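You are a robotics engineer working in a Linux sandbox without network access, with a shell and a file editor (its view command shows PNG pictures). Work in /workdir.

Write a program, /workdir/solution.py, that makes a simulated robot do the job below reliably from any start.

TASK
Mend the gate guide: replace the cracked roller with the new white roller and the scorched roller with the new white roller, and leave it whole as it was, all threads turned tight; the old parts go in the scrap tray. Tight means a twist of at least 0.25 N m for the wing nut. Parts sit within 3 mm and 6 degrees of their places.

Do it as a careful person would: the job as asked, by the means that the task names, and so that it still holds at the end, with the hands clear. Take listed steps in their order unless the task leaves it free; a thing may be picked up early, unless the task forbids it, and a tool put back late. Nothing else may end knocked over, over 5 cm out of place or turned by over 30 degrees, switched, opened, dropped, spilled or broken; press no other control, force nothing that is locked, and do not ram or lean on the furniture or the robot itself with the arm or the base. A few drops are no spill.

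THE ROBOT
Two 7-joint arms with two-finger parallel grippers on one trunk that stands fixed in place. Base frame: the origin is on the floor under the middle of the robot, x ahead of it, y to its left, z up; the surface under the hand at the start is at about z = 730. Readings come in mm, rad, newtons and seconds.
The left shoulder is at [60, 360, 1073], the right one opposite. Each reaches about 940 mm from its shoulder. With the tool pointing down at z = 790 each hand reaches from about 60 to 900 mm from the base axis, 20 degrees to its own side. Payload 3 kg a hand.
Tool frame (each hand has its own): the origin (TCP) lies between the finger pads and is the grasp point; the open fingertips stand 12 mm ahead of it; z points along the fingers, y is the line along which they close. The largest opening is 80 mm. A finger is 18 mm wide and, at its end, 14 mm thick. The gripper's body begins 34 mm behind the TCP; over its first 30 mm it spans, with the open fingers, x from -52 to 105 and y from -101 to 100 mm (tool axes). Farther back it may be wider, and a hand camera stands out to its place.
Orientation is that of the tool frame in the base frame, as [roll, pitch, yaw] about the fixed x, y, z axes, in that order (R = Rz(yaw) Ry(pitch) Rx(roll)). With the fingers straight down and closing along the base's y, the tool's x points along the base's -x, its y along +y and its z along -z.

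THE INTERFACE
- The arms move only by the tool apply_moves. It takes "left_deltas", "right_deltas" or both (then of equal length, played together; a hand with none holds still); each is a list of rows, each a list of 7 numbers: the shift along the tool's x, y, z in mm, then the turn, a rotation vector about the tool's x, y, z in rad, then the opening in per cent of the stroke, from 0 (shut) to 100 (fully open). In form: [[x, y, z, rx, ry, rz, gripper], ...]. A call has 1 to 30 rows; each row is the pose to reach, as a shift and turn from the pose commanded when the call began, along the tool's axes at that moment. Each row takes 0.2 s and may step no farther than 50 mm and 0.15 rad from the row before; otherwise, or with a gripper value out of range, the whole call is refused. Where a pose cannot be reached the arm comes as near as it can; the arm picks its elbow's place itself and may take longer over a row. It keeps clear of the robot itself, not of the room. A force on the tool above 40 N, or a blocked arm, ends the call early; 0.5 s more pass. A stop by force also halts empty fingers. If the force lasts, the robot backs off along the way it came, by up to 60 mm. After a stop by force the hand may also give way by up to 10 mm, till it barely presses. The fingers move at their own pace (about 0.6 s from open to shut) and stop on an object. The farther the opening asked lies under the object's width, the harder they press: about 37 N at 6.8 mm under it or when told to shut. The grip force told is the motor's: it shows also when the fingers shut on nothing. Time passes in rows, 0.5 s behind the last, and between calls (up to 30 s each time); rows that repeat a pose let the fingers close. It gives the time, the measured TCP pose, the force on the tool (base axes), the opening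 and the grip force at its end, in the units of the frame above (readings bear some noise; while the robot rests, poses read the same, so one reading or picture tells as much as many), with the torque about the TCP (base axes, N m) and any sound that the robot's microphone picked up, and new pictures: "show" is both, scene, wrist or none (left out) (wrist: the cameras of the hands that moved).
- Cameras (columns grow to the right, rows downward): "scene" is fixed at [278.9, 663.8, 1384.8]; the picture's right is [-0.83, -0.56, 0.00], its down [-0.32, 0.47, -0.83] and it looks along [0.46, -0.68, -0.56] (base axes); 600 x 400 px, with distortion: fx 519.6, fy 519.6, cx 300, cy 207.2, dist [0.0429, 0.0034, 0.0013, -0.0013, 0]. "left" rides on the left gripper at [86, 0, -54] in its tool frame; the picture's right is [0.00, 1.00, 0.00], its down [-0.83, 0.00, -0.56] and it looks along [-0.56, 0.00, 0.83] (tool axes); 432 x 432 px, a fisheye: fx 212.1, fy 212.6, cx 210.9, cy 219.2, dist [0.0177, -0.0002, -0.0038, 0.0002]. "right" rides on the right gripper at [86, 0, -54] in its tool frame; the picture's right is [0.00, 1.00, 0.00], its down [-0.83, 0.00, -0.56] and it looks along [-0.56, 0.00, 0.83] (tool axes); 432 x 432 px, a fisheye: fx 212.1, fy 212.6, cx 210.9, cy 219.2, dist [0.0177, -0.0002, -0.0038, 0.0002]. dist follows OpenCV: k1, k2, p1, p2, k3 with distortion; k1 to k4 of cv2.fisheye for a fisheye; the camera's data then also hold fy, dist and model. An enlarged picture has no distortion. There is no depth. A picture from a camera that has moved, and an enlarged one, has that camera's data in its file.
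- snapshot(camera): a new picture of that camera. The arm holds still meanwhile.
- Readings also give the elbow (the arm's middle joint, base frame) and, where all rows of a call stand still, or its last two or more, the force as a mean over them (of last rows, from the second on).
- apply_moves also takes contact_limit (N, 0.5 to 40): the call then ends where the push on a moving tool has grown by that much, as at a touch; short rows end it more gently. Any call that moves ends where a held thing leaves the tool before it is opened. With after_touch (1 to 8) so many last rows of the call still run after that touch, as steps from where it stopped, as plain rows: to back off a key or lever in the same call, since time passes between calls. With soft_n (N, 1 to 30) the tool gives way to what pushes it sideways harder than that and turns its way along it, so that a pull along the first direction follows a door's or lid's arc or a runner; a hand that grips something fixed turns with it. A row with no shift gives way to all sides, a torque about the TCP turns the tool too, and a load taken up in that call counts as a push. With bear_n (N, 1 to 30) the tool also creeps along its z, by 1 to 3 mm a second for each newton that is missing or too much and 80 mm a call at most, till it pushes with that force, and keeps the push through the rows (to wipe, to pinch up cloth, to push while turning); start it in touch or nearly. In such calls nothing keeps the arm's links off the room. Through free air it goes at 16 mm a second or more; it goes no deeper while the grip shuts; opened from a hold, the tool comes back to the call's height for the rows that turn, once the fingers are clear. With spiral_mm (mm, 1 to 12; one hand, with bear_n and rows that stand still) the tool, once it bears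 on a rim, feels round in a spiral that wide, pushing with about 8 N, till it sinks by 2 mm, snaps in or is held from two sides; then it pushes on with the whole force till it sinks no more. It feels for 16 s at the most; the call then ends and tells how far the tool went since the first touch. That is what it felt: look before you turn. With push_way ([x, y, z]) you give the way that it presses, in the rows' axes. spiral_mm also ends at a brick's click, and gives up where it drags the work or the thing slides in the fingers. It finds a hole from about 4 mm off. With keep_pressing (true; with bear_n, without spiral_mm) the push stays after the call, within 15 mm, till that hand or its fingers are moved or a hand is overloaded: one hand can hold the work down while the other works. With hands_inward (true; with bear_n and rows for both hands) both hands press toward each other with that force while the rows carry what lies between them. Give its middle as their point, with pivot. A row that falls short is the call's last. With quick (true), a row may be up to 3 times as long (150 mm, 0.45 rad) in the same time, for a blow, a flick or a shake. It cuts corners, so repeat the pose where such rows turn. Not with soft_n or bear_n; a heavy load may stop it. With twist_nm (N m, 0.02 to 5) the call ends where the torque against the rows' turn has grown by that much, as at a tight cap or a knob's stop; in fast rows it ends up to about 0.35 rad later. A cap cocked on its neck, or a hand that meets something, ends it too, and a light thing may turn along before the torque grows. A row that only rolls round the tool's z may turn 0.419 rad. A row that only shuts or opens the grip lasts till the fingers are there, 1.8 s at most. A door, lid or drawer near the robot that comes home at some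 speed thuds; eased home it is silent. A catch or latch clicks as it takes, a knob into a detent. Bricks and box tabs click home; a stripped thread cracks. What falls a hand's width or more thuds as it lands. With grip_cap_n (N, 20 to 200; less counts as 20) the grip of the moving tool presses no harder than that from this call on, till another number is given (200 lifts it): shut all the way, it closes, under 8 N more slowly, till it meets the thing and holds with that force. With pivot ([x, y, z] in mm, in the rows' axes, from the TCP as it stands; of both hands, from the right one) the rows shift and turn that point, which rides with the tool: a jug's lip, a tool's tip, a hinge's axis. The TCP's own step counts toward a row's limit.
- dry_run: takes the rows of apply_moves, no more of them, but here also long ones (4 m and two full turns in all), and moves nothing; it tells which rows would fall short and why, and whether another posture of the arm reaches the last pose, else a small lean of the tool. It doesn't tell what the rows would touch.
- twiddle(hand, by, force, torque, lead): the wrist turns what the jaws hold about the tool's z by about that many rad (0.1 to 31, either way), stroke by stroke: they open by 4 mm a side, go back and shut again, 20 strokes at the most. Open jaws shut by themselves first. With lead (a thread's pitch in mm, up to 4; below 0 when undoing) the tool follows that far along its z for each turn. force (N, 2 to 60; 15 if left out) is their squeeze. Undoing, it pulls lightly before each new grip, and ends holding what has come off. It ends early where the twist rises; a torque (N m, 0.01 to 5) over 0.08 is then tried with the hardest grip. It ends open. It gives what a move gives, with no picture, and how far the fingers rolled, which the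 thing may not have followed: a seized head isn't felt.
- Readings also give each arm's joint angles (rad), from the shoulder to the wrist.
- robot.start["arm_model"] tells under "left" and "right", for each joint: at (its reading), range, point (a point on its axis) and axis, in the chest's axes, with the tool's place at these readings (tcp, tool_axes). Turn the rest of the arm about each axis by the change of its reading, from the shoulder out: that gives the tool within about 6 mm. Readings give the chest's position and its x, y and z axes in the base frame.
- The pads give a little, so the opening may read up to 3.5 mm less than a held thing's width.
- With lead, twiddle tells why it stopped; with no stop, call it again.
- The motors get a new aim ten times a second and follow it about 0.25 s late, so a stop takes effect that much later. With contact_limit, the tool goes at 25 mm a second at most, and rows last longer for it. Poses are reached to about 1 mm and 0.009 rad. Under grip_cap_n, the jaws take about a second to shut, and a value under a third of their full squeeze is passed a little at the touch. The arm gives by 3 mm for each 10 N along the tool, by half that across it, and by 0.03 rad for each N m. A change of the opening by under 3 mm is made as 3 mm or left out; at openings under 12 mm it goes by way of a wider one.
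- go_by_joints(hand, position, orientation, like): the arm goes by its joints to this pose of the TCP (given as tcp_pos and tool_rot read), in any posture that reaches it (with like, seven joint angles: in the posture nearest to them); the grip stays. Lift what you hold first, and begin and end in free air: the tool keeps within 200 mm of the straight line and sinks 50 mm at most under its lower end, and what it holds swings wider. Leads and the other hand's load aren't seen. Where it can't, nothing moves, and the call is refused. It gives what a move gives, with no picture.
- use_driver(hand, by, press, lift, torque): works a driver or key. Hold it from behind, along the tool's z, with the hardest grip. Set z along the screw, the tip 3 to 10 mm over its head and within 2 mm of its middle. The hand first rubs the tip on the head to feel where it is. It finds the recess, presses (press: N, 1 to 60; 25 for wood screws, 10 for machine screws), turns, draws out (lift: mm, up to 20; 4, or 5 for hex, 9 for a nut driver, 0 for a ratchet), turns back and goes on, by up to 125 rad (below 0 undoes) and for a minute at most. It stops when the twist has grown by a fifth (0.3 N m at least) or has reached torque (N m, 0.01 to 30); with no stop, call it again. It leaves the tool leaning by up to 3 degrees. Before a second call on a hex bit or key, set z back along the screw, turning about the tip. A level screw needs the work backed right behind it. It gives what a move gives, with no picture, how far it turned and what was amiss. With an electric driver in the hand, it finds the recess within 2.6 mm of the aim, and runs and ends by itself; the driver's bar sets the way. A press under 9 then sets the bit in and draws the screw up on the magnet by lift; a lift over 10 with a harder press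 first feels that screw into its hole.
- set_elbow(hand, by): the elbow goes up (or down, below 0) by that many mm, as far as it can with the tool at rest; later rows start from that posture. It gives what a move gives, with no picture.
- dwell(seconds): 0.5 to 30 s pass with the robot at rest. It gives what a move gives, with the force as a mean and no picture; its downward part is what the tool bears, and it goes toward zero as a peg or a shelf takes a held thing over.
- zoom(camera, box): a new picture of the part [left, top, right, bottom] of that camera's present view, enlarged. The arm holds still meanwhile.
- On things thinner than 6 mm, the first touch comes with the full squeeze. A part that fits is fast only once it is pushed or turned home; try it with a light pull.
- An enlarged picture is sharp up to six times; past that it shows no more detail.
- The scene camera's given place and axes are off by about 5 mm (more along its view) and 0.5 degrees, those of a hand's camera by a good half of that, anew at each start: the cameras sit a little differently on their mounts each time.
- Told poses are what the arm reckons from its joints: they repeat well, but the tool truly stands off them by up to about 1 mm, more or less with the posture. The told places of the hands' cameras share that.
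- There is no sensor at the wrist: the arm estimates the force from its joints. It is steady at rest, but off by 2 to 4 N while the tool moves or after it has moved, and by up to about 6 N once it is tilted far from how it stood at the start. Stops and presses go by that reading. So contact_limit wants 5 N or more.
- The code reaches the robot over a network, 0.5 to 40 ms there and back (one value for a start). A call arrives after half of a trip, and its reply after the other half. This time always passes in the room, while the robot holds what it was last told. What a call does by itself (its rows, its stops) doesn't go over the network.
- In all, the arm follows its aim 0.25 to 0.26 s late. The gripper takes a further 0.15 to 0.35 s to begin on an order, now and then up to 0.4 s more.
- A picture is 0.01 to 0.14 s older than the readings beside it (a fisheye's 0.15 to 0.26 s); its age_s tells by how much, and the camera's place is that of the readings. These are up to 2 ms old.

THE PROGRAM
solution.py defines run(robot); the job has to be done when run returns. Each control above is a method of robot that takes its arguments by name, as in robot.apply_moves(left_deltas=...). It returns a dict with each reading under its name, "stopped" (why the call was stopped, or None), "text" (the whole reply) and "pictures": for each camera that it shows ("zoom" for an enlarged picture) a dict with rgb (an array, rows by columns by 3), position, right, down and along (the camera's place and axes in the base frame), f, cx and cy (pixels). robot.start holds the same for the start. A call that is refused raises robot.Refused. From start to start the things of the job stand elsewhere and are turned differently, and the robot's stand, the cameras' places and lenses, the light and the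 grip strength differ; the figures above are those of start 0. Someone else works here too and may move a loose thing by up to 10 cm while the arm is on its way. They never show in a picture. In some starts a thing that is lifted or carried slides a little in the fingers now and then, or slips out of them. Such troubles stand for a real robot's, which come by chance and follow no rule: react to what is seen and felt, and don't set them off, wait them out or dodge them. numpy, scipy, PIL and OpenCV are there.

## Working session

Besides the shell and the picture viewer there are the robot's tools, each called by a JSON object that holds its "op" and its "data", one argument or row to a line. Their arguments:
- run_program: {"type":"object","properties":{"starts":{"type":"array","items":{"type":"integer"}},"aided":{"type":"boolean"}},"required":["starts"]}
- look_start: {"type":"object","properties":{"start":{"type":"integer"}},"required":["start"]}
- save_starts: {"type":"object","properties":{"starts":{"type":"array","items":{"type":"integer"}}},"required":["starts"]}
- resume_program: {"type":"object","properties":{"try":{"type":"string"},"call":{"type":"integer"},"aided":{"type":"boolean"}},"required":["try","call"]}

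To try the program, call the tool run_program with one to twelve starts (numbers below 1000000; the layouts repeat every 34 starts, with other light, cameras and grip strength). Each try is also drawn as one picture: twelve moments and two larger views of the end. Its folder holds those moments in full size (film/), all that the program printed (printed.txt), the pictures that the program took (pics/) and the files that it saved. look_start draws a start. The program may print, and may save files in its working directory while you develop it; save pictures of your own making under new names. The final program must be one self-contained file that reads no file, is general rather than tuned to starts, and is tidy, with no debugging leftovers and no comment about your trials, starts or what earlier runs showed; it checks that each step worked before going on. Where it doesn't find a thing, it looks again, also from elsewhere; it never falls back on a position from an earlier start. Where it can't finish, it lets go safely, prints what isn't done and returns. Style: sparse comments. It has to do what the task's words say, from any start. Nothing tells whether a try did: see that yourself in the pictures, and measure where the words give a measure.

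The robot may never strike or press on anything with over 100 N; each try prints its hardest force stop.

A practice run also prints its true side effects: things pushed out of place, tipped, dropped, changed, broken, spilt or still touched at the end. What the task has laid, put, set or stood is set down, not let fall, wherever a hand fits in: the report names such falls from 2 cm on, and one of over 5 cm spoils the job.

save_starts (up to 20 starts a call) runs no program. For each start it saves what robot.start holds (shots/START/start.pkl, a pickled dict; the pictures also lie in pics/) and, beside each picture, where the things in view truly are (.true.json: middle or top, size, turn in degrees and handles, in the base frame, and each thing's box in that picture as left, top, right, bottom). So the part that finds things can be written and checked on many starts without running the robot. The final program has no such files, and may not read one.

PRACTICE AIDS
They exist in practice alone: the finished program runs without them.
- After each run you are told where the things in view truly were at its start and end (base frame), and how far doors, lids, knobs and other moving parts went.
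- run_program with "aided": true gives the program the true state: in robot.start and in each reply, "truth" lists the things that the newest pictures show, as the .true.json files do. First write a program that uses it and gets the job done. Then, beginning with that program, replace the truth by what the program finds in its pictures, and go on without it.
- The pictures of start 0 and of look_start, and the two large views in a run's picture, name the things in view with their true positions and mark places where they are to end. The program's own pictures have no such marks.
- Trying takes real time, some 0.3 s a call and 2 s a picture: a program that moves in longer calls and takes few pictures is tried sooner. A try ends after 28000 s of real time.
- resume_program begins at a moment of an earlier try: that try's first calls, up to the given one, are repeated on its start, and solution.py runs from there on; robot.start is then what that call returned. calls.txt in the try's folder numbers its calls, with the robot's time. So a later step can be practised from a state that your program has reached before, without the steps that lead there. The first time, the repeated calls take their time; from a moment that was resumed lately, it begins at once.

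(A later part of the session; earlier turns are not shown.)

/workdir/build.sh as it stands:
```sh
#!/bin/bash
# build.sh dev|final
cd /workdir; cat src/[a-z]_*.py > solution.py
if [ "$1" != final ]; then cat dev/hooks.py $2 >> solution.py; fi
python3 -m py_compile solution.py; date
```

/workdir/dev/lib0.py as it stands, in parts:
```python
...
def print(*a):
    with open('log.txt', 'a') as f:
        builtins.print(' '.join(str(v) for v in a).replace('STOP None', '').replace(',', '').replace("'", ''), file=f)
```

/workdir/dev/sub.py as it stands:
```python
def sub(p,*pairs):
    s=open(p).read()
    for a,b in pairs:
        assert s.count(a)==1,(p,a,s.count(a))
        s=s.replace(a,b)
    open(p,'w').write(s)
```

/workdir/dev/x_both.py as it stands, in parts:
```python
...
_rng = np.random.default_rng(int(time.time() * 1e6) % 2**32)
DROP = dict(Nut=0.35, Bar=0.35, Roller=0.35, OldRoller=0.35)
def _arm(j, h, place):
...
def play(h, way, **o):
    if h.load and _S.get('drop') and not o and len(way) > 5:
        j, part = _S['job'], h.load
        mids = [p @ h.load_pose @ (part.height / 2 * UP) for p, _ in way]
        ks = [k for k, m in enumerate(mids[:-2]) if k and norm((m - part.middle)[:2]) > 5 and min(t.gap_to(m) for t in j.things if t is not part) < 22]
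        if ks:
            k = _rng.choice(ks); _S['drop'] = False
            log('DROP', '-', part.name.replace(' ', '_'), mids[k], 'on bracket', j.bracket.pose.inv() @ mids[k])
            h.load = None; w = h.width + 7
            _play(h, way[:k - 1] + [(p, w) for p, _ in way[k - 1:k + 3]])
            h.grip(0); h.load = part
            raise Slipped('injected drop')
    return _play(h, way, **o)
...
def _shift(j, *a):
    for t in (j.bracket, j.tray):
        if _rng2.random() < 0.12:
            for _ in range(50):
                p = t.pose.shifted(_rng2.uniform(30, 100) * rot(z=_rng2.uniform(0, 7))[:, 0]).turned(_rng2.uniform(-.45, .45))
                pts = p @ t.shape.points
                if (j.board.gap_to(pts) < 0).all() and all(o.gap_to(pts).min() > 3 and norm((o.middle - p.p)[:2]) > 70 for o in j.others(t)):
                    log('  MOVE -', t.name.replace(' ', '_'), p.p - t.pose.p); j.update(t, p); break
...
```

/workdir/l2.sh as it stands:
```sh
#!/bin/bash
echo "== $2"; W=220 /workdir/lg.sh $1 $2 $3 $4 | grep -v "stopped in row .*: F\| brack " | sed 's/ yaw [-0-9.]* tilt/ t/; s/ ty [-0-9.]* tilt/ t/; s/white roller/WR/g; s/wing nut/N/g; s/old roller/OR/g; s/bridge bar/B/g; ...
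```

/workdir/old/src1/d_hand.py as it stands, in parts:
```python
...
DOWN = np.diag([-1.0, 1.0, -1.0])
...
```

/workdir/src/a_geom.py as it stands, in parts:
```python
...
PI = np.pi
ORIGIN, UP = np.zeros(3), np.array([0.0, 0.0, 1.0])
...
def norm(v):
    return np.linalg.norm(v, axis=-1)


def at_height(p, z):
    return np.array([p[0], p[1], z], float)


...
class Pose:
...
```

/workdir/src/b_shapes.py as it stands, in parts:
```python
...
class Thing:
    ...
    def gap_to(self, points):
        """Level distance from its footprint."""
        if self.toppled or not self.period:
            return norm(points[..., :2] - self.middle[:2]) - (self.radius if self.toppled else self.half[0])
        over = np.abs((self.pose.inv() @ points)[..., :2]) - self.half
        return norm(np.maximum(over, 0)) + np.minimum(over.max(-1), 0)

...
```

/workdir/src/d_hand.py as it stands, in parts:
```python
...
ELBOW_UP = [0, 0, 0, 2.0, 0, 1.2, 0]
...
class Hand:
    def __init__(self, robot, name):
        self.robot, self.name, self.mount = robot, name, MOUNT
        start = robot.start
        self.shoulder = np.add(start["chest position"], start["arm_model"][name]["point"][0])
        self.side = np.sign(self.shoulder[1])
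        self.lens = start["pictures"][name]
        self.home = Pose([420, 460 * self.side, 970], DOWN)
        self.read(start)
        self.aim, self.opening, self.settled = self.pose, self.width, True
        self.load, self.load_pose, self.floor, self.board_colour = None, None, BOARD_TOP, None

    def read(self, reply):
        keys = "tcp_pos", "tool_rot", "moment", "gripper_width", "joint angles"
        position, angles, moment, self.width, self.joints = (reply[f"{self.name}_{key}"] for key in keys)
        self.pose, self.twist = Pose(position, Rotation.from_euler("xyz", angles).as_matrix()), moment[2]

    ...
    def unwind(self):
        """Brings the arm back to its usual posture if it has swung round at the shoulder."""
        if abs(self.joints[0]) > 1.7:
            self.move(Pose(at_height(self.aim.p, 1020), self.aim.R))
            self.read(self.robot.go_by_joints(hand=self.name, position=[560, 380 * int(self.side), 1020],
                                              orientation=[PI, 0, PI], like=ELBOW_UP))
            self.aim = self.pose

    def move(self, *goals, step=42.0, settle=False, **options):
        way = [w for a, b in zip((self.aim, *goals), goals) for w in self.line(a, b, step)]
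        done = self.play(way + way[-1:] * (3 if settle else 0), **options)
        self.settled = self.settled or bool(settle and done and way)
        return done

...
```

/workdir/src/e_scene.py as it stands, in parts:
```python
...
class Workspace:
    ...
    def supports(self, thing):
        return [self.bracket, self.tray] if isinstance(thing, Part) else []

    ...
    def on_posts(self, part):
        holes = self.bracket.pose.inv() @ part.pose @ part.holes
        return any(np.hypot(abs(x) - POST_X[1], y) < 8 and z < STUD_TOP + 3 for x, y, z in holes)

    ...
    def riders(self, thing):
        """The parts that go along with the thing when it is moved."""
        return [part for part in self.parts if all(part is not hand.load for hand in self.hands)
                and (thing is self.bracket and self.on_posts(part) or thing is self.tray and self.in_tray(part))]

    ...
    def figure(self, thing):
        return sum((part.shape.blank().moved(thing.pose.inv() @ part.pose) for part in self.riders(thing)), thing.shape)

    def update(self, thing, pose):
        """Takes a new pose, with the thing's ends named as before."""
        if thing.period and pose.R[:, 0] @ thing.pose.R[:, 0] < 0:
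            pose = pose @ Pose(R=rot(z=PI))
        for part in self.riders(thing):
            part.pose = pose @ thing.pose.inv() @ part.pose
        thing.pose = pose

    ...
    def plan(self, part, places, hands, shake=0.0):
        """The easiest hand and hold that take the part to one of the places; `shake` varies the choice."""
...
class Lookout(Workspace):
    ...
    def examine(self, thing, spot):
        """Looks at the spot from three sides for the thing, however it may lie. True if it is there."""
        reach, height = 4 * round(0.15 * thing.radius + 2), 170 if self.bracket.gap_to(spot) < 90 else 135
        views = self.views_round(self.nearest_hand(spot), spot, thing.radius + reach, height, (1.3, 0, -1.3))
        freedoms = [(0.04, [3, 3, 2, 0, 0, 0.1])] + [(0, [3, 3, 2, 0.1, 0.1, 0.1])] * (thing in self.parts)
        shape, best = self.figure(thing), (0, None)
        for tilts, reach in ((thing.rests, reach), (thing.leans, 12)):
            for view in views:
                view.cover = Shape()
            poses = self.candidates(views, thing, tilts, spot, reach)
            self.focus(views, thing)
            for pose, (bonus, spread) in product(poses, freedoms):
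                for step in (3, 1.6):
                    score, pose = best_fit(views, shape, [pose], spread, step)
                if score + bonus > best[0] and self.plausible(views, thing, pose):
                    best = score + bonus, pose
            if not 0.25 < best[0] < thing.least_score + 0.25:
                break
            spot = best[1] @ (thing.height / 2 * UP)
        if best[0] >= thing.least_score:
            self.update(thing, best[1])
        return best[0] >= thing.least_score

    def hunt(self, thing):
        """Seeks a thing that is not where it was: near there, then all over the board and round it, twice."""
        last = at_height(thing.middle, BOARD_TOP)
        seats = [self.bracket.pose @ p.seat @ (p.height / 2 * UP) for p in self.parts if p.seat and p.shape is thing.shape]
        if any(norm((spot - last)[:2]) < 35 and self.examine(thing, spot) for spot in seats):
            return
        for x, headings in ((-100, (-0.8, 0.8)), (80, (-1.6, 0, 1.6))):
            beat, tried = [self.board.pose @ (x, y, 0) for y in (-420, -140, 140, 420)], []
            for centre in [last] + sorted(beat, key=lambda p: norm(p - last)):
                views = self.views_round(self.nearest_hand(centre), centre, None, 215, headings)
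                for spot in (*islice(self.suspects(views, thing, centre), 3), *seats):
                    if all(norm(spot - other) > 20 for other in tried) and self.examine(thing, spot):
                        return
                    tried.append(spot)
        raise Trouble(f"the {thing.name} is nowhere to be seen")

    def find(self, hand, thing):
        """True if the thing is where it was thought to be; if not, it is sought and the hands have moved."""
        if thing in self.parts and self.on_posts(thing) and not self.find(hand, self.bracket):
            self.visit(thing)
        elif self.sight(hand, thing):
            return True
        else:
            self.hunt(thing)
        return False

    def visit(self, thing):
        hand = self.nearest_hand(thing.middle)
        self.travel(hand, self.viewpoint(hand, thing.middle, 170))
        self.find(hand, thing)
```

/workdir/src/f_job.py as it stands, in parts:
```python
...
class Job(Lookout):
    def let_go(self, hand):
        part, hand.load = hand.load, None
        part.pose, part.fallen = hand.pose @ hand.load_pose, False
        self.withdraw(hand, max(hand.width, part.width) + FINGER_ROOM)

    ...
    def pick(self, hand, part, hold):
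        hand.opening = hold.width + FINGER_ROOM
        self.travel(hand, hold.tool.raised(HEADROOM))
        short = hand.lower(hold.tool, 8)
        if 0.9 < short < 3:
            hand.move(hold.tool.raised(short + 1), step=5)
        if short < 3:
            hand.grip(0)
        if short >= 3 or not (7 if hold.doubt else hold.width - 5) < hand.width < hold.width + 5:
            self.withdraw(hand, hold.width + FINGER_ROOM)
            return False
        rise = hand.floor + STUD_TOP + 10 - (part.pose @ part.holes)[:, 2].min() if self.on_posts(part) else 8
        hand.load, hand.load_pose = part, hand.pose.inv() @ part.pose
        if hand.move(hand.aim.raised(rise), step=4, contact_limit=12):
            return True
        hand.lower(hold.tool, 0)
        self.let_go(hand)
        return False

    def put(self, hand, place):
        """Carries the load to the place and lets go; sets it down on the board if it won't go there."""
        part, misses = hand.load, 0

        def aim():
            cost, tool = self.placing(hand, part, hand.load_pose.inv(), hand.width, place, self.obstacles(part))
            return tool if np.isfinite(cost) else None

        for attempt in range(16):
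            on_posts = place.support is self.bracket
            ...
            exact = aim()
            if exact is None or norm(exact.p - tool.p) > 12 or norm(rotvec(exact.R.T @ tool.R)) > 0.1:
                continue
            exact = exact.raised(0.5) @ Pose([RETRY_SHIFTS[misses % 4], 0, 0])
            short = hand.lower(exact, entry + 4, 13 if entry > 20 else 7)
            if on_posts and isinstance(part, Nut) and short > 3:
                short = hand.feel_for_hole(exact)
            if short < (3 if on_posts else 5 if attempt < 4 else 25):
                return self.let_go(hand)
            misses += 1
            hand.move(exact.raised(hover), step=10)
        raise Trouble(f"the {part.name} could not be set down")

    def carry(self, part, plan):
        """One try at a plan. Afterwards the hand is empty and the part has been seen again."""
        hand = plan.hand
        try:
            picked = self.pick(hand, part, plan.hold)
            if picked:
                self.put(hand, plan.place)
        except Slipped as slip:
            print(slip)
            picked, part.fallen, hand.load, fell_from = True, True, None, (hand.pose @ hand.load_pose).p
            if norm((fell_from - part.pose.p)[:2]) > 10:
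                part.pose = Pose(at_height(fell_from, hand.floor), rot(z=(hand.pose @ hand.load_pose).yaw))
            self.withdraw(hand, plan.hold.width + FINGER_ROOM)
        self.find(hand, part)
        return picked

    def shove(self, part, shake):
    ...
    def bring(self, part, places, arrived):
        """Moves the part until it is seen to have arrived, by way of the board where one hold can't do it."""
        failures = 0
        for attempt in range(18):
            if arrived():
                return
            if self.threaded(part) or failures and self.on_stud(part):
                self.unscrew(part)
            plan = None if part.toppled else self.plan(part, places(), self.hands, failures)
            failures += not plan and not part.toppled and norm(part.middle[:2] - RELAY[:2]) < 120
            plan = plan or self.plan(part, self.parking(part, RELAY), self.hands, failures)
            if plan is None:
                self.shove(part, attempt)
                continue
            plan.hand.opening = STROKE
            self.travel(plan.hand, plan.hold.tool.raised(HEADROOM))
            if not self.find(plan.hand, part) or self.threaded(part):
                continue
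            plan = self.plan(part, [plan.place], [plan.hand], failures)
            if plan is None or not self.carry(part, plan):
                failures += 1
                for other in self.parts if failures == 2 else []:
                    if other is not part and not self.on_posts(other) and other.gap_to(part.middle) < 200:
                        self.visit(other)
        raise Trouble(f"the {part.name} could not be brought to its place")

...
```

```bash
cd /workdir && python3 - <<'E'
import sys; sys.path.insert(0,'dev')
from sub import sub
sub('src/e_scene.py',
("        shape, best = self.figure(thing), (0, None)\n","        shape, best, enough = self.figure(thing), (0, None), thing.least_score + 0.12\n"),
("if not 0.25 < best[0] < thing.least_score + 0.25:","if not 0.22 < best[0] < enough + 0.1:"),
('''        if best[0] >= thing.least_score:
            self.update(thing, best[1])
        return best[0] >= thing.least_score
''','''        if best[0] >= enough:
            self.update(thing, best[1])
        return best[0] >= enough
'''),
('''        if any(norm((spot - last)[:2]) < 35 and''','''        seats += [(a + b) / 2 for a, b in zip(seats, seats[1:2])]
        if any(norm((spot - last)[:2]) < 35 and'''),
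('''        if thing in self.parts and self.on_posts(thing) and not self.find(hand, self.bracket):
''','''        if not all(self.find(hand, support) for support in self.supports(thing) if thing in self.riders(support)):
'''))
sub('src/f_job.py',
('''"""Carries the load to the place and lets go; sets it down on the board if it won't go there."""''','''"""Sets the load down at the place, or on the board if it won't go there. Gives the place that took it."""'''),
("                return self.let_go(hand)\n","                self.let_go(hand)\n                return place\n"),
('''"""One try at a plan. Afterwards the hand is empty and the part has been seen again."""''','''"""One try at a plan; False if something was in the way. Afterwards the part has been seen again."""'''),
('''            picked = self.pick(hand, part, plan.hold)
            if picked:
                self.put(hand, plan.place)
''','''            unhindered = self.pick(hand, part, plan.hold) and self.put(hand, plan.place) is plan.place
'''),
("            picked, part.fallen,","            unhindered, part.fallen,"),
("        return picked\n","        return unhindered\n"),
('''            if plan is None or not self.carry(part, plan):
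                failures += 1
                for other in self.parts if failures == 2 else []:
                    if other is not part and not self.on_posts(other) and other.gap_to(part.middle) < 200:
                        self.visit(other)
''','''            if plan is None:
                failures += 1
            elif not self.carry(part, plan):
                failures += 1
                ends = np.array([plan.hold.tool.p, plan.place.support.pose @ plan.place.local.p])
                for other in self.parts:
                    if other is not part and not self.on_posts(other) and other.gap_to(ends).min() < 180:
                        self.visit(other)
'''))
E
grep -n "seats" src/e_scene.py; ./l2.sh 027 23 315 375 | cut -c1-170
```

```text
449:        seats = [self.bracket.pose @ p.seat @ (p.height / 2 * UP) for p in self.parts if p.seat and p.shape is thing.shape]
450:        seats += [(a + b) / 2 for a, b in zip(seats, seats[1:2])]
451:        if any(norm((spot - last)[:2]) < 35 and self.examine(thing, spot) for spot in seats):
457:                for spot in (*islice(self.suspects(views, thing, centre), 3), *seats):
== 23
315 examine v83 [577.9 -140.9 754.4] [[579.0, -141.0, 754.0], 0]
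315 HUNTED v83 0.72 cpu 125 N [577.6 -141.5 754.6] t 0.0 | ERR [-1.4 -0.5 0.6] t 0 on bracket [151.1 -118.6 11.6]
315 MOVE - scrap_tray [7.3 -84.4 0.]
320 sight v85 right 0.78 WR [798.1 -66. 769.] t 0.0 | ERR [-0.9 -1. 1.] t 0
320 pick - right WR 39.5 [798.1 -66. 792.5] [3.1 -11.6 14.7] s672 cost 2.9 to bracket 0
323 lower short 0.0 off [-0.1 -0.2 0.] w 62.2 s672 None
325 DROP - white_roller [729.8 10.5 882.] on bracket [16.5 49. 139.]
333 sight v87 right False 0.11 WR [689.4 54.9 768.4] t 0.0 | ERR [-244.6 54.9 0.4] t 180
333 HUNT WR cpu 127
340 examine v90 False [673.6 73.3 795.] [[934.0, 0.0, 768.0], 180]
346 examine v93 False [673.6 73.3 795.] [[934.0, 0.0, 768.0], 180]
350 station v95 [689.4 54.9 742.]
356 examine v98 False [624.2 62.6 768.] [[934.0, 0.0, 768.0], 180]
363 examine v101 False [631.3 -20.5 768.] [[760.0, -227.0, 768.0], 0]
364 UNWIND - left
372 examine v104 False [673.6 73.3 795.] [[934.0, 0.0, 768.0], 180]
```

```bash
cd /workdir && python3 - <<'E'
import sys; sys.path.insert(0,'dev')
from sub import sub
sub('src/e_scene.py',
("seats = [self.bracket.pose @ p.seat @ (p.height / 2 * UP) for p in self.parts if p.seat and p.shape is thing.shape]",
 "seats = [self.bracket.pose @ part.seat @ (part.height / 2 * UP)\n                 for part in (self.bar, *self.nuts, *self.old) if part.shape is thing.shape]"))
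import numpy as np
np.set_printoptions(precision=2,suppress=True,linewidth=200)
for s,o,p,a,b in ((23,1,15,225,368),(32,1,15,365,480),(32,8,18,500,550)):
    J=np.loadtxt(f'/workdir/runs/027_start{s}/joints.txt');print(s,o);last=None
    for r in J[(J[:,0]>=a)&(J[:,0]<=b)]:
        if last is None or abs(r[o:o+7]-last).max()>.45: print(int(r[0]),r[o:o+7],r[p:p+3].round(),r[p+6:p+9].round());last=r[o:o+7]
E
```

```text
23 1
226 [-0.64 -0.4   0.39  2.75  0.22  0.78 -0.44] [420. 461. 970.] [  36.  303. 1394.]
335 [-0.07  0.63  0.6   1.72 -0.42  0.94  1.55] [664.  78. 913.] [ 303.  332. 1289.]
337 [-0.25  0.72  0.82  1.71 -0.62  0.99  0.36] [664.  78. 913.] [ 318.  364. 1273.]
339 [-0.38  0.85  1.02  1.69 -0.81  1.08 -0.84] [664.  78. 912.] [ 333.  394. 1249.]
341 [-0.08  0.63  0.6   1.72 -0.43  0.93  1.56] [664.  78. 913.] [ 303.  333. 1289.]
343 [-0.26  0.73  0.83  1.7  -0.63  1.    0.37] [664.  78. 913.] [ 319.  365. 1272.]
345 [-0.38  0.85  1.01  1.68 -0.81  1.08 -0.84] [664.  78. 913.] [ 333.  392. 1250.]
349 [-0.12  0.67  0.72  1.58 -0.49  1.08  1.07] [680.  60. 958.] [ 310.  336. 1282.]
351 [-0.12  0.53  0.65  1.9  -0.41  0.86  1.56] [615.  67. 912.] [ 280.  335. 1313.]
353 [-0.31  0.63  0.88  1.88 -0.61  0.92  0.39] [615.  67. 913.] [ 297.  368. 1297.]
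355 [-0.45  0.78  1.08  1.86 -0.81  1.02 -0.81] [615.  68. 913.] [ 316.  404. 1271.]
357 [-2.43  0.68  2.11  2.71 -0.71  0.96  0.26] [420. 461. 971.] [ -18.  521. 1346.]
366 [-0.08 -0.08  0.04  2.3   0.01  0.92 -0.05] [ 560.  380. 1020.] [ 117.  361. 1395.]
367 [ 0.31  0.54  0.14  1.73 -0.1   0.88  1.36] [665.  78. 911.] [ 278.  277. 1302.]
32 1
365 [-0.34 -0.38  0.08  2.76  0.04  0.76 -0.29] [419. 460. 969.] [  24.  340. 1397.]
373 [ 0.29  0.6   0.38  1.97 -0.36  0.63  0.06] [540. -15. 818.] [ 284.  262. 1290.]
383 [ 0.44  0.59  0.14  1.93 -0.13  0.62  1.12] [581.  21. 819.] [ 276.  245. 1290.]
386 [ 0.13  0.71  0.21  1.89 -0.4   0.17  0.19] [708. 106. 821.] [ 323.  307. 1260.]
396 [-0.07  0.75  0.41  1.87 -0.81  0.23 -0.81] [700. 104. 820.] [ 333.  346. 1252.]
399 [-0.48  0.99  0.92  1.8  -0.39  0.72 -1.42] [652.  89. 821.] [ 350.  437. 1203.]
401 [-0.3   0.84  0.7   1.81 -0.04  0.68 -0.34] [652.  88. 821.] [ 341.  390. 1237.]
404 [-0.47  0.99  0.9   1.8  -0.38  0.71 -1.43] [653.  89. 821.] [ 350.  435. 1204.]
409 [-0.51  0.66  0.74  2.31 -0.26  0.07 -0.8 ] [599. 161. 820.] [ 298.  429. 1286.]
420 [-0.83  0.93  0.96  2.27 -0.91 -0.02 -1.72] [608. 140. 860.] [ 301.  521. 1223.]
423 [-0.58  0.33  0.97  2.13 -0.36  0.85 -0.55] [589. 164. 957.] [ 220.  384. 1357.]
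425 [-0.32  0.24  0.69  2.13 -0.21  0.83  0.94] [589. 164. 958.] [ 207.  353. 1364.]
427 [-0.14  0.46  0.55  2.06 -0.36  0.71  1.54] [604. 133. 877.] [ 267.  346. 1325.]
429 [-0.34  0.54  0.76  2.05 -0.54  0.76  0.36] [604. 133. 877.] [ 280.  378. 1313.]
431 [-0.53  0.67  0.98  2.03 -0.76  0.85 -0.8 ] [604. 133. 877.] [ 296.  420. 1291.]
433 [-2.5   0.61  2.19  2.72 -0.63  0.91  0.2 ] [419. 461. 970.] [ -15.  499. 1359.]
478 [-0.13 -0.08  0.09  2.3   0.01  0.92 -0.04] [ 560.  380. 1020.] [ 117.  360. 1395.]
479 [ 0.39  0.74  0.1   1.39 -0.08  1.01  1.34] [715.  33. 911.] [ 310.  249. 1251.]
32 8
501 [-0.38 -0.38  0.12  2.75  0.06  0.77 -0.31] [ 420. -460.  971.] [  25. -336. 1397.]
502 [ 0.1   0.56  0.45  1.77 -0.3   0.88  1.49] [639. -46. 912.] [ 286. -302. 1302.]
504 [-0.09  0.63  0.67  1.76 -0.47  0.93  0.29] [639. -46. 912.] [ 301. -329. 1291.]
506 [-0.25  0.73  0.88  1.74 -0.67  0.99 -0.9 ] [639. -46. 912.] [ 318. -359. 1274.]
508 [-0.97 -0.5   0.75  2.74  0.45  0.83 -0.61] [ 420. -459.  971.] [  51. -247. 1379.]
514 [-0.59  0.42  1.03  2.07 -0.46  0.91 -0.48] [ 595. -143.  957.] [ 238. -394. 1344.]
516 [-0.34  0.3   0.75  2.08 -0.28  0.86  0.99] [ 595. -143.  957.] [ 222. -357. 1357.]
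518 [-0.03  0.57  0.62  1.82 -0.43  0.89  1.57] [616. -34. 912.] [ 288. -318. 1303.]
520 [-0.21  0.67  0.85  1.8  -0.62  0.96  0.38] [617. -34. 913.] [ 307. -350. 1287.]
522 [-0.35  0.8   1.03  1.79 -0.8   1.04 -0.83] [617. -35. 912.] [ 324. -380. 1264.]
524 [-2.44  0.66  2.13  2.71 -0.7   0.95  0.26] [ 420. -459.  971.] [ -16. -517. 1349.]
549 [-0.15 -0.08  0.11  2.3   0.01  0.92 -0.04] [ 560. -380. 1020.] [ 117. -359. 1395.]
550 [-0.19  0.13  0.08  2.22 -0.01  0.79 -0.79] [ 598. -419.  958.] [ 181. -376. 1376.]
```

```bash
cd /workdir && ls runs/027_start32/film | head -20; python3 - <<'E'
import cv2,glob,numpy as np
ims=[]
for s in (2,4,13,32):
    f=sorted(glob.glob(f'/workdir/runs/027_start{s}/film/*'))
    ims.append(cv2.resize(cv2.imread(f[4]),(640,430)))
cv2.imwrite('/workdir/view/m.png',np.vstack([np.hstack(ims[:2]),np.hstack(ims[2:])]))
E
```

```text
00_0s.png
01_61s.png
02_99s.png
03_163s.png
04_245s.png
05_352s.png
06_490s.png
07_693s.png
08_903s.png
09_1114s.png
10_1311s.png
11_1485s.png
```

View /workdir/view/m.png

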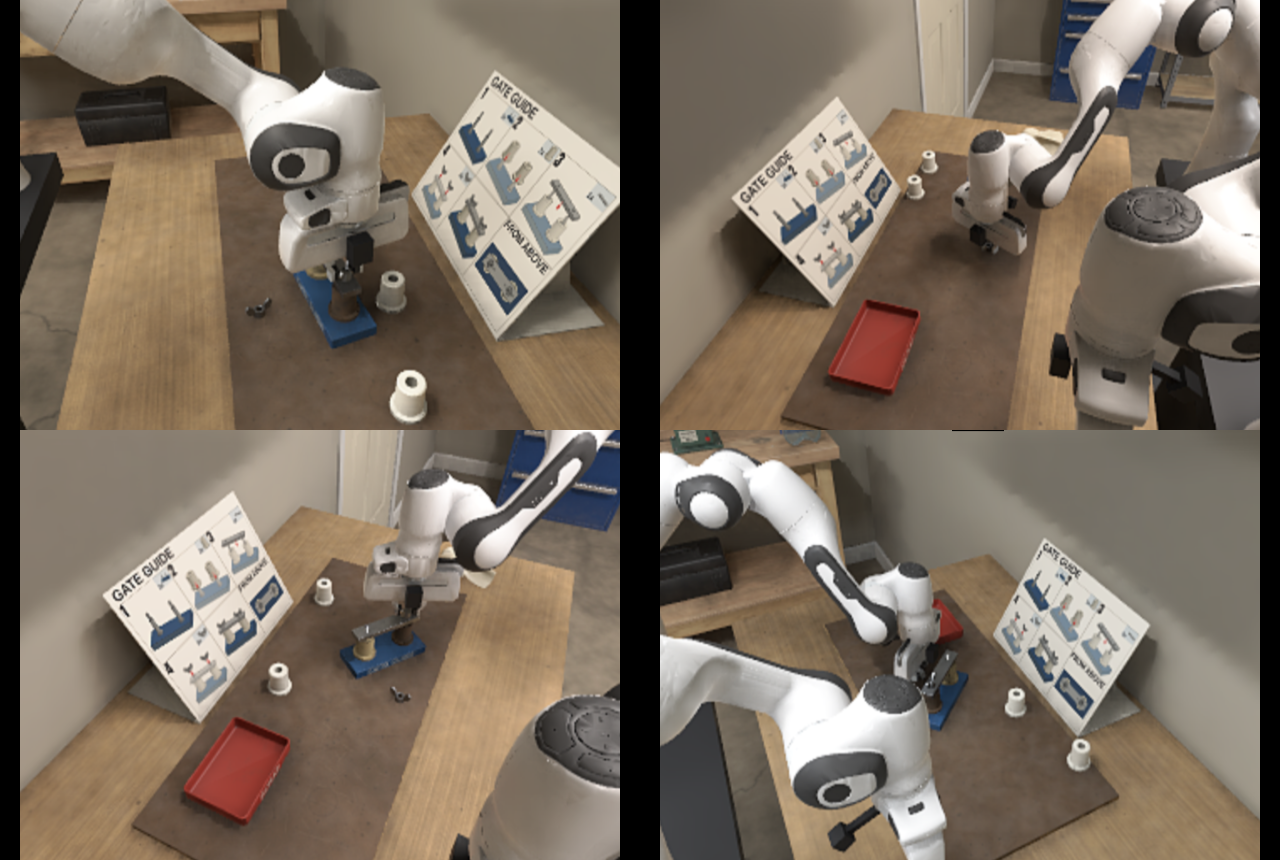

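```bash
cd /workdir && python3 - <<'E'
import sys; sys.path.insert(0,'dev')
from sub import sub
sub('src/d_hand.py',("Pose([420, 460 * self.side, 970], DOWN)","Pose([585, 550 * self.side, 1000], DOWN)"),
('''            self.move(Pose(at_height(self.aim.p, 1020), self.aim.R))
            self.read(self.robot.go_by_joints(hand=self.name, position=[560, 380 * int(self.side), 1020],
                                              orientation=[PI, 0, PI], like=ELBOW_UP))
''','''            self.move(Pose(at_height(self.aim.p, self.home.p[2]), self.aim.R))
            self.read(self.robot.go_by_joints(hand=self.name, position=self.home.p.tolist(), orientation=[PI, 0, PI], like=ELBOW_UP))
'''))
sub('dev/x_both.py',("if t is not part) < 22]","if t is not part) < 60]"),("dict(Nut=0.35, Bar=0.35, Roller=0.35, OldRoller=0.35)","dict(Nut=0.22, Bar=0.15, Roller=0.3, OldRoller=0.25)"),("_rng2.random() < 0.12","_rng2.random() < 0.04"))
E
./build.sh dev dev/x_both.py
```

```text
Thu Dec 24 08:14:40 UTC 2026
```

{"op": "run_program", "data": {
  "starts": [0,1,3,7,11,12,17,21,29,33],
  "aided": true
}}

```text
start 0: the program ran to its end; ended at 1073 s after 541 calls; force stops 0; side effects: none; picture: runs/028_start0/film.png
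truly, at the start (base frame, mm): guide bracket middle [724.0, 63.0, 794.0], turned -108.0 degrees; white roller middle [805.0, -160.0, 768.0], turned -67.0 degrees; white roller middle [899.0, -249.0, 768.0], turned -64.0 degrees; bridge bar middle [724.0, 63.0, 827.0], turned -108.0 degrees; wing nut middle [740.0, 113.0, 844.0], turned -108.0 degrees; wing nut middle [708.0, 14.0, 844.0], turned -108.0 degrees; cracked roller middle [740.0, 113.0, 794.0], turned -108.0 degrees; scorched roller middle [708.0, 14.0, 794.0], turned -108.0 degrees; scrap tray top [840.0, 306.0, 746.0], turned -91.0 degrees
truly, at the end (base frame, mm): guide bracket middle [724.0, 64.0, 794.0], turned -108.0 degrees; white roller middle [741.0, 113.0, 794.0], turned -46.0 degrees; white roller middle [709.0, 14.0, 794.0], turned -48.0 degrees; bridge bar middle [723.0, 64.0, 827.0], turned -108.0 degrees; wing nut middle [740.0, 113.0, 844.0], turned -50.0 degrees; wing nut middle [708.0, 14.0, 844.0], turned -59.0 degrees; cracked roller middle [827.0, 349.0, 772.0], turned -93.0 degrees; scorched roller middle [822.0, 264.0, 772.0], turned -114.0 degrees; scrap tray top [840.0, 306.0, 746.0], turned -91.0 degrees; cloth middle [602.0, -511.0, 741.0], its own corners [[629.0, -551.0, 731.0], [663.0, -452.0, 731.0], [526.0, -430.0, 731.0], [537.0, -571.0, 733.0]], 54% lying open; scrap tray middle [840.0, 306.0, 756.0], turned -91.0 degrees
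injected drop
The gate guide is mended and the old rollers are in the scrap tray.

start 1: the program ran to its end; ended at 1127 s after 561 calls; force stops 0; side effects: none; picture: runs/028_start1/film.png
truly, at the start (base frame, mm): guide bracket middle [731.0, -208.0, 794.0], turned -97.0 degrees; white roller middle [835.0, 205.0, 768.0], turned 79.0 degrees; white roller middle [869.0, -271.0, 768.0], turned -169.0 degrees; bridge bar middle [731.0, -208.0, 827.0], turned -97.0 degrees; wing nut middle [737.0, -156.0, 844.0], turned -97.0 degrees; wing nut middle [724.0, -259.0, 844.0], turned -97.0 degrees; cracked roller middle [737.0, -156.0, 794.0], turned -97.0 degrees; scorched roller middle [724.0, -259.0, 794.0], turned -97.0 degrees; scrap tray top [837.0, 346.0, 746.0], turned -92.0 degrees; cloth middle [602.0, -511.0, 741.0], its own corners [[629.0, -551.0, 731.0], [663.0, -452.0, 731.0], [526.0, -430.0, 731.0], [537.0, -571.0, 733.0]], 54% lying open; brown job board middle [749.0, 79.0, 736.0], turned -92.0 degrees
truly, at the end (base frame, mm): guide bracket middle [728.0, -207.0, 794.0], turned -97.0 degrees; white roller middle [735.0, -155.0, 794.0], turned 103.0 degrees; white roller middle [721.0, -259.0, 794.0], turned -178.0 degrees; bridge bar middle [727.0, -207.0, 827.0], turned -97.0 degrees; wing nut middle [734.0, -155.0, 844.0], turned 169.0 degrees; wing nut middle [722.0, -259.0, 844.0], turned -20.0 degrees; cracked roller middle [839.0, 389.0, 772.0], turned -118.0 degrees; scorched roller middle [837.0, 305.0, 772.0], turned -21.0 degrees; scrap tray top [837.0, 346.0, 746.0], turned -92.0 degrees; cloth middle [602.0, -511.0, 741.0], its own corners [[629.0, -551.0, 731.0], [663.0, -452.0, 731.0], [526.0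, -430.0, 731.0], [537.0, -571.0, 733.0]], 54% lying open; scrap tray middle [837.0, 346.0, 756.0], turned -92.0 degrees
injected drop
injected drop
The gate guide is mended and the old rollers are in the scrap tray.

start 3: the program ran to its end; ended at 1059 s after 543 calls; force stops 0; side effects: none; picture: runs/028_start3/film.png
truly, at the start (base frame, mm): guide bracket middle [788.0, -59.0, 794.0], turned -37.0 degrees; white roller middle [813.0, -271.0, 768.0], turned 69.0 degrees; white roller middle [802.0, -455.0, 768.0], turned 91.0 degrees; bridge bar middle [788.0, -59.0, 827.0], turned -37.0 degrees; wing nut middle [747.0, -27.0, 844.0], turned -37.0 degrees; wing nut middle [830.0, -90.0, 844.0], turned -37.0 degrees; cracked roller middle [747.0, -27.0, 794.0], turned -37.0 degrees; scorched roller middle [830.0, -90.0, 794.0], turned -37.0 degrees; scrap tray top [831.0, 177.0, 746.0], turned -92.0 degrees; brown job board middle [741.0, -90.0, 736.0], turned -92.0 degrees
truly, at the end (base frame, mm): guide bracket middle [788.0, -57.0, 794.0], turned -37.0 degrees; white roller middle [746.0, -25.0, 794.0], turned 82.0 degrees; white roller middle [829.0, -88.0, 794.0], turned 122.0 degrees; bridge bar middle [787.0, -57.0, 827.0], turned -37.0 degrees; wing nut middle [747.0, -25.0, 844.0], turned 177.0 degrees; wing nut middle [829.0, -88.0, 844.0], turned -14.0 degrees; cracked roller middle [836.0, 220.0, 772.0], turned -25.0 degrees; scorched roller middle [813.0, 138.0, 772.0], turned -29.0 degrees; scrap tray top [831.0, 177.0, 746.0], turned -92.0 degrees; cloth middle [602.0, -661.0, 741.0], its own corners [[629.0, -701.0, 731.0], [663.0, -602.0, 731.0], [526.0, -580.0, 731.0], [537.0, -721.0, 733.0]], 54%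 lying open
the white roller slipped out of the fingers
the white roller slipped out of the fingers
injected drop
The gate guide is mended and the old rollers are in the scrap tray.

start 7: the program ran to its end; ended at 1047 s after 551 calls; force stops 0; side effects: none; picture: runs/028_start7/film.png
truly, at the start (base frame, mm): guide bracket middle [788.0, -68.0, 794.0], turned -87.0 degrees; white roller middle [684.0, -181.0, 768.0], turned 128.0 degrees; white roller middle [762.0, -306.0, 768.0], turned -114.0 degrees; bridge bar middle [788.0, -68.0, 827.0], turned -87.0 degrees; wing nut middle [785.0, -16.0, 844.0], turned -87.0 degrees; wing nut middle [791.0, -120.0, 844.0], turned -87.0 degrees; cracked roller middle [785.0, -16.0, 794.0], turned -87.0 degrees; scorched roller middle [791.0, -120.0, 794.0], turned -87.0 degrees; scrap tray top [780.0, 261.0, 746.0], turned -92.0 degrees; scrap tray middle [780.0, 261.0, 756.0], turned -92.0 degrees; brown job board middle [690.0, -5.0, 736.0], turned -92.0 degrees
truly, at the end (base frame, mm): guide bracket middle [789.0, -66.0, 794.0], turned -87.0 degrees; white roller middle [786.0, -14.0, 794.0], turned 133.0 degrees; white roller middle [791.0, -118.0, 794.0], turned -104.0 degrees; bridge bar middle [789.0, -66.0, 827.0], turned -87.0 degrees; wing nut middle [786.0, -14.0, 844.0], turned 175.0 degrees; wing nut middle [791.0, -118.0, 844.0], turned 170.0 degrees; cracked roller middle [783.0, 303.0, 772.0], turned -16.0 degrees; scorched roller middle [780.0, 221.0, 772.0], turned 4.0 degrees; scrap tray top [780.0, 262.0, 746.0], turned -92.0 degrees; cloth middle [552.0, -561.0, 741.0], its own corners [[579.0, -601.0, 731.0], [613.0, -502.0, 731.0], [476.0, -480.0,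 731.0], [487.0, -621.0, 733.0]], 54% lying open; scrap tray middle [780.0, 262.0, 756.0], turned -92.0 degrees
injected drop
injected drop
injected drop
injected drop
The gate guide is mended and the old rollers are in the scrap tray.

start 11: the program ran to its end; ended at 1066 s after 557 calls; force stops 0; side effects: none; picture: runs/028_start11/film.png
truly, at the start (base frame, mm): guide bracket middle [743.0, -23.0, 794.0], turned -73.0 degrees; white roller middle [874.0, 112.0, 768.0], turned -163.0 degrees; white roller middle [940.0, -253.0, 768.0], turned 147.0 degrees; bridge bar middle [743.0, -23.0, 827.0], turned -73.0 degrees; wing nut middle [727.0, 27.0, 844.0], turned -73.0 degrees; wing nut middle [758.0, -73.0, 844.0], turned -73.0 degrees; cracked roller middle [727.0, 27.0, 794.0], turned -73.0 degrees; scorched roller middle [758.0, -73.0, 794.0], turned -73.0 degrees; scrap tray top [855.0, 338.0, 746.0], turned -87.0 degrees; scrap tray middle [855.0, 338.0, 756.0], turned -87.0 degrees; brown job board middle [789.0, 64.0, 736.0], turned -87.0 degrees; cloth middle [652.0, -461.0, 741.0], its own corners [[679.0, -501.0, 731.0], [713.0, -402.0, 731.0], [576.0, -380.0, 731.0], [587.0, -521.0, 733.0]], 54% lying open
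truly, at the end (base frame, mm): guide bracket middle [741.0, -23.0, 794.0], turned -73.0 degrees; white roller middle [726.0, 27.0, 794.0], turned -178.0 degrees; white roller middle [756.0, -73.0, 794.0], turned 91.0 degrees; bridge bar middle [740.0, -23.0, 827.0], turned -73.0 degrees; wing nut middle [726.0, 27.0, 844.0], turned -53.0 degrees; wing nut middle [756.0, -73.0, 844.0], turned 173.0 degrees; cracked roller middle [833.0, 378.0, 772.0], turned -45.0 degrees; scorched roller middle [857.0, 299.0, 772.0], turned -95.0 degrees; scrap tray top [855.0, 338.0, 746.0], turned -87.0 degrees; cloth middle [652.0, -461.0, 741.0], its own corners [[679.0, -501.0, 731.0], [713.0, -402.0, 731.0], [576.0, -380.0, 731.0], [587.0, -521.0, 733.0]], 54% lying open; scrap tray middle [855.0, 338.0, 756.0], turned -87.0 degrees
injected drop
injected drop
The gate guide is mended and the old rollers are in the scrap tray.

start 12: the program ran to its end; ended at 1185 s after 586 calls; force stops 0; side effects: none; picture: runs/028_start12/film.png
truly, at the start (base frame, mm): guide bracket middle [835.0, 172.0, 794.0], turned -93.0 degrees; white roller middle [727.0, 148.0, 768.0], turned 26.0 degrees; white roller middle [781.0, -202.0, 768.0], turned 132.0 degrees; bridge bar middle [835.0, 172.0, 827.0], turned -93.0 degrees; wing nut middle [838.0, 224.0, 844.0], turned -93.0 degrees; wing nut middle [832.0, 120.0, 844.0], turned -93.0 degrees; cracked roller middle [838.0, 224.0, 794.0], turned -93.0 degrees; scorched roller middle [832.0, 120.0, 794.0], turned -93.0 degrees; scrap tray top [843.0, 380.0, 746.0], turned -90.0 degrees; scrap tray middle [843.0, 380.0, 756.0], turned -90.0 degrees
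truly, at the end (base frame, mm): guide bracket middle [836.0, 172.0, 794.0], turned -92.0 degrees; white roller middle [838.0, 224.0, 794.0], turned -178.0 degrees; white roller middle [834.0, 120.0, 794.0], turned 147.0 degrees; bridge bar middle [837.0, 172.0, 827.0], turned -92.0 degrees; wing nut middle [839.0, 224.0, 844.0], turned -40.0 degrees; wing nut middle [834.0, 120.0, 844.0], turned -43.0 degrees; cracked roller middle [848.0, 421.0, 772.0], turned -72.0 degrees; scorched roller middle [844.0, 341.0, 772.0], turned -106.0 degrees; scrap tray top [843.0, 380.0, 746.0], turned -90.0 degrees; cloth middle [602.0, -461.0, 741.0], its own corners [[629.0, -501.0, 731.0], [663.0, -402.0, 731.0], [526.0, -380.0, 731.0], [537.0, -521.0, 733.0]], 54% lying open; scrap tray middle [843.0, 380.0, 756.0], turned -90.0 degrees
injected drop
injected drop
The gate guide is mended and the old rollers are in the scrap tray.

start 17: the program ran to its end; ended at 696 s after 328 calls; force stops 0; side effects: none; picture: runs/028_start17/film.png
truly, at the start (base frame, mm): guide bracket middle [757.0, -169.0, 794.0], turned -78.0 degrees; white roller middle [853.0, 25.0, 768.0], turned -132.0 degrees; white roller middle [917.0, -269.0, 768.0], turned 57.0 degrees; bridge bar middle [757.0, -169.0, 827.0], turned -78.0 degrees; wing nut middle [746.0, -118.0, 844.0], turned -78.0 degrees; wing nut middle [767.0, -220.0, 844.0], turned -78.0 degrees; cracked roller middle [746.0, -118.0, 794.0], turned -78.0 degrees; scorched roller middle [767.0, -220.0, 794.0], turned -78.0 degrees; scrap tray top [835.0, 299.0, 746.0], turned -89.0 degrees; brown job board middle [758.0, 28.0, 736.0], turned -89.0 degrees; scrap tray middle [835.0, 299.0, 756.0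], turned -89.0 degrees
truly, at the end (base frame, mm): guide bracket middle [755.0, -170.0, 794.0], turned -78.0 degrees; white roller middle [744.0, -118.0, 794.0], turned -138.0 degrees; white roller middle [955.0, -165.0, 762.0], turned 118.0 degrees; bridge bar middle [672.0, -56.0, 747.0], turned -78.0 degrees; wing nut middle [620.0, -137.0, 754.0], turned -158.0 degrees; wing nut middle [641.0, -237.0, 754.0], turned 12.0 degrees; cracked roller middle [835.0, 342.0, 772.0], turned -109.0 degrees; scorched roller middle [816.0, 260.0, 772.0], turned -7.0 degrees; scrap tray top [835.0, 299.0, 746.0], turned -89.0 degrees; cloth middle [602.0, -561.0, 741.0], its own corners [[629.0, -601.0, 731.0], [663.0, -502.0, 731.0], [526.0, -480.0, 731.0], [537.0, -621.0, 733.0]], 54% lying open; scrap tray middle [835.0, 299.0, 756.0], turned -89.0 degrees
injected drop
injected drop
Stopped: no hand can get at the white roller where it lies. Not done: replace the scorched roller, put the bar back, screw the first wing nut tight, screw the second wing nut tight, check the scrap tray.

start 21: the program ran to its end; ended at 678 s after 332 calls; force stops 0; side effects: none; picture: runs/028_start21/film.png
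truly, at the start (base frame, mm): guide bracket middle [789.0, 88.0, 794.0], turned -80.0 degrees; white roller middle [678.0, -83.0, 768.0], turned 62.0 degrees; white roller middle [846.0, -223.0, 768.0], turned 39.0 degrees; bridge bar middle [789.0, 88.0, 827.0], turned -80.0 degrees; wing nut middle [780.0, 139.0, 844.0], turned -80.0 degrees; wing nut middle [798.0, 37.0, 844.0], turned -80.0 degrees; cracked roller middle [780.0, 139.0, 794.0], turned -80.0 degrees; scorched roller middle [798.0, 37.0, 794.0], turned -80.0 degrees; scrap tray top [783.0, 330.0, 746.0], turned -89.0 degrees; cloth middle [552.0, -511.0, 741.0], its own corners [[579.0, -551.0, 731.0], [613.0, -452.0, 731.0], [476.0, -430.0, 731.0], [487.0, -571.0, 733.0]], 54% lying open; brown job board middle [706.0, 59.0, 736.0], turned -89.0 degrees
truly, at the end (base frame, mm): guide bracket middle [801.0, 18.0, 794.0], turned -79.0 degrees; white roller middle [708.0, -140.0, 768.0], turned 120.0 degrees; white roller middle [846.0, -223.0, 768.0], turned 39.0 degrees; bridge bar middle [694.0, 51.0, 747.0], turned -80.0 degrees; wing nut middle [644.0, 140.0, 754.0], turned -21.0 degrees; wing nut middle [531.0, -188.0, 754.0], turned -127.0 degrees; cracked roller middle [624.0, -252.0, 769.0], turned -114.0 degrees; scorched roller middle [811.0, -33.0, 794.0], turned -79.0 degrees; scrap tray top [589.0, -298.0, 746.0], turned -109.0 degrees; cloth middle [552.0, -511.0, 741.0], its own corners [[579.0, -551.0, 731.0], [613.0, -452.0, 731.0], [476.0, -430.0, 731.0], [487.0, -571.0, 733.0]], 54% lying open; scrap tray middle [589.0, -298.0, 756.0], turned -109.0 degrees
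injected drop
injected drop
injected drop
Stopped: the old roller could not be set down. Not done: replace the cracked roller, replace the scorched roller, put the bar back, screw the first wing nut tight, screw the second wing nut tight, check the scrap tray.

start 29: the program ran to its end; ended at 1010 s after 503 calls; force stops 0; side effects: none; picture: runs/028_start29/film.png
truly, at the start (base frame, mm): guide bracket middle [715.0, -291.0, 794.0], turned -87.0 degrees; white roller middle [682.0, -154.0, 768.0], turned -86.0 degrees; white roller middle [788.0, -434.0, 768.0], turned -57.0 degrees; bridge bar middle [715.0, -291.0, 827.0], turned -87.0 degrees; wing nut middle [713.0, -239.0, 844.0], turned -87.0 degrees; wing nut middle [718.0, -342.0, 844.0], turned -87.0 degrees; cracked roller middle [713.0, -239.0, 794.0], turned -87.0 degrees; scorched roller middle [718.0, -342.0, 794.0], turned -87.0 degrees; scrap tray top [749.0, 188.0, 746.0], turned -87.0 degrees; scrap tray middle [749.0, 188.0, 756.0], turned -87.0 degrees; brown job board middle [684.0, -85.0, 736.0], turned -87.0 degrees
truly, at the end (base frame, mm): guide bracket middle [714.0, -291.0, 794.0], turned -87.0 degrees; white roller middle [711.0, -239.0, 794.0], turned -105.0 degrees; white roller middle [716.0, -343.0, 794.0], turned -50.0 degrees; bridge bar middle [714.0, -292.0, 827.0], turned -88.0 degrees; wing nut middle [712.0, -239.0, 844.0], turned 156.0 degrees; wing nut middle [716.0, -343.0, 844.0], turned -26.0 degrees; cracked roller middle [749.0, 145.0, 772.0], turned -43.0 degrees; scorched roller middle [715.0, 225.0, 772.0], turned -63.0 degrees; scrap tray top [749.0, 188.0, 746.0], turned -87.0 degrees; cloth middle [552.0, -661.0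, 741.0], its own corners [[579.0, -701.0, 731.0], [613.0, -602.0, 731.0], [476.0, -580.0, 731.0], [487.0, -721.0, 733.0]], 54% lying open
injected drop
The gate guide is mended and the old rollers are in the scrap tray.

start 33: the program ran to its end; ended at 1242 s after 653 calls; force stops 0; side effects: none; picture: runs/028_start33/film.png
truly, at the start (base frame, mm): guide bracket middle [674.0, -144.0, 794.0], turned -68.0 degrees; white roller middle [685.0, 11.0, 768.0], turned -129.0 degrees; white roller middle [822.0, -370.0, 768.0], turned 101.0 degrees; bridge bar middle [674.0, -144.0, 827.0], turned -68.0 degrees; wing nut middle [654.0, -96.0, 844.0], turned -68.0 degrees; wing nut middle [694.0, -192.0, 844.0], turned -68.0 degrees; cracked roller middle [654.0, -96.0, 794.0], turned -68.0 degrees; scorched roller middle [694.0, -192.0, 794.0], turned -68.0 degrees; scrap tray top [793.0, 230.0, 746.0], turned -90.0 degrees; scrap tray middle [793.0, 230.0, 756.0], turned -90.0 degrees; brown job board middle [713.0, -40.0, 736.0], turned -90.0 degrees
truly, at the end (base frame, mm): guide bracket middle [673.0, -143.0, 794.0], turned -68.0 degrees; white roller middle [654.0, -95.0, 794.0], turned -121.0 degrees; white roller middle [693.0, -191.0, 794.0], turned 118.0 degrees; bridge bar middle [672.0, -142.0, 827.0], turned -68.0 degrees; wing nut middle [653.0, -94.0, 844.0], turned 176.0 degrees; wing nut middle [693.0, -191.0, 844.0], turned -18.0 degrees; cracked roller middle [794.0, 271.0, 772.0], turned -34.0 degrees; scorched roller middle [794.0, 190.0, 772.0], turned 91.0 degrees; scrap tray top [793.0, 231.0, 746.0], turned -90.0 degrees; cloth middle [552.0, -611.0, 741.0], its own corners [[579.0, -651.0, 731.0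], [613.0, -552.0, 731.0], [476.0, -530.0, 731.0], [487.0, -671.0, 733.0]], 54% lying open
injected drop
injected drop
injected drop
the white roller slipped out of the fingers
The gate guide is mended and the old rollers are in the scrap tray.
```

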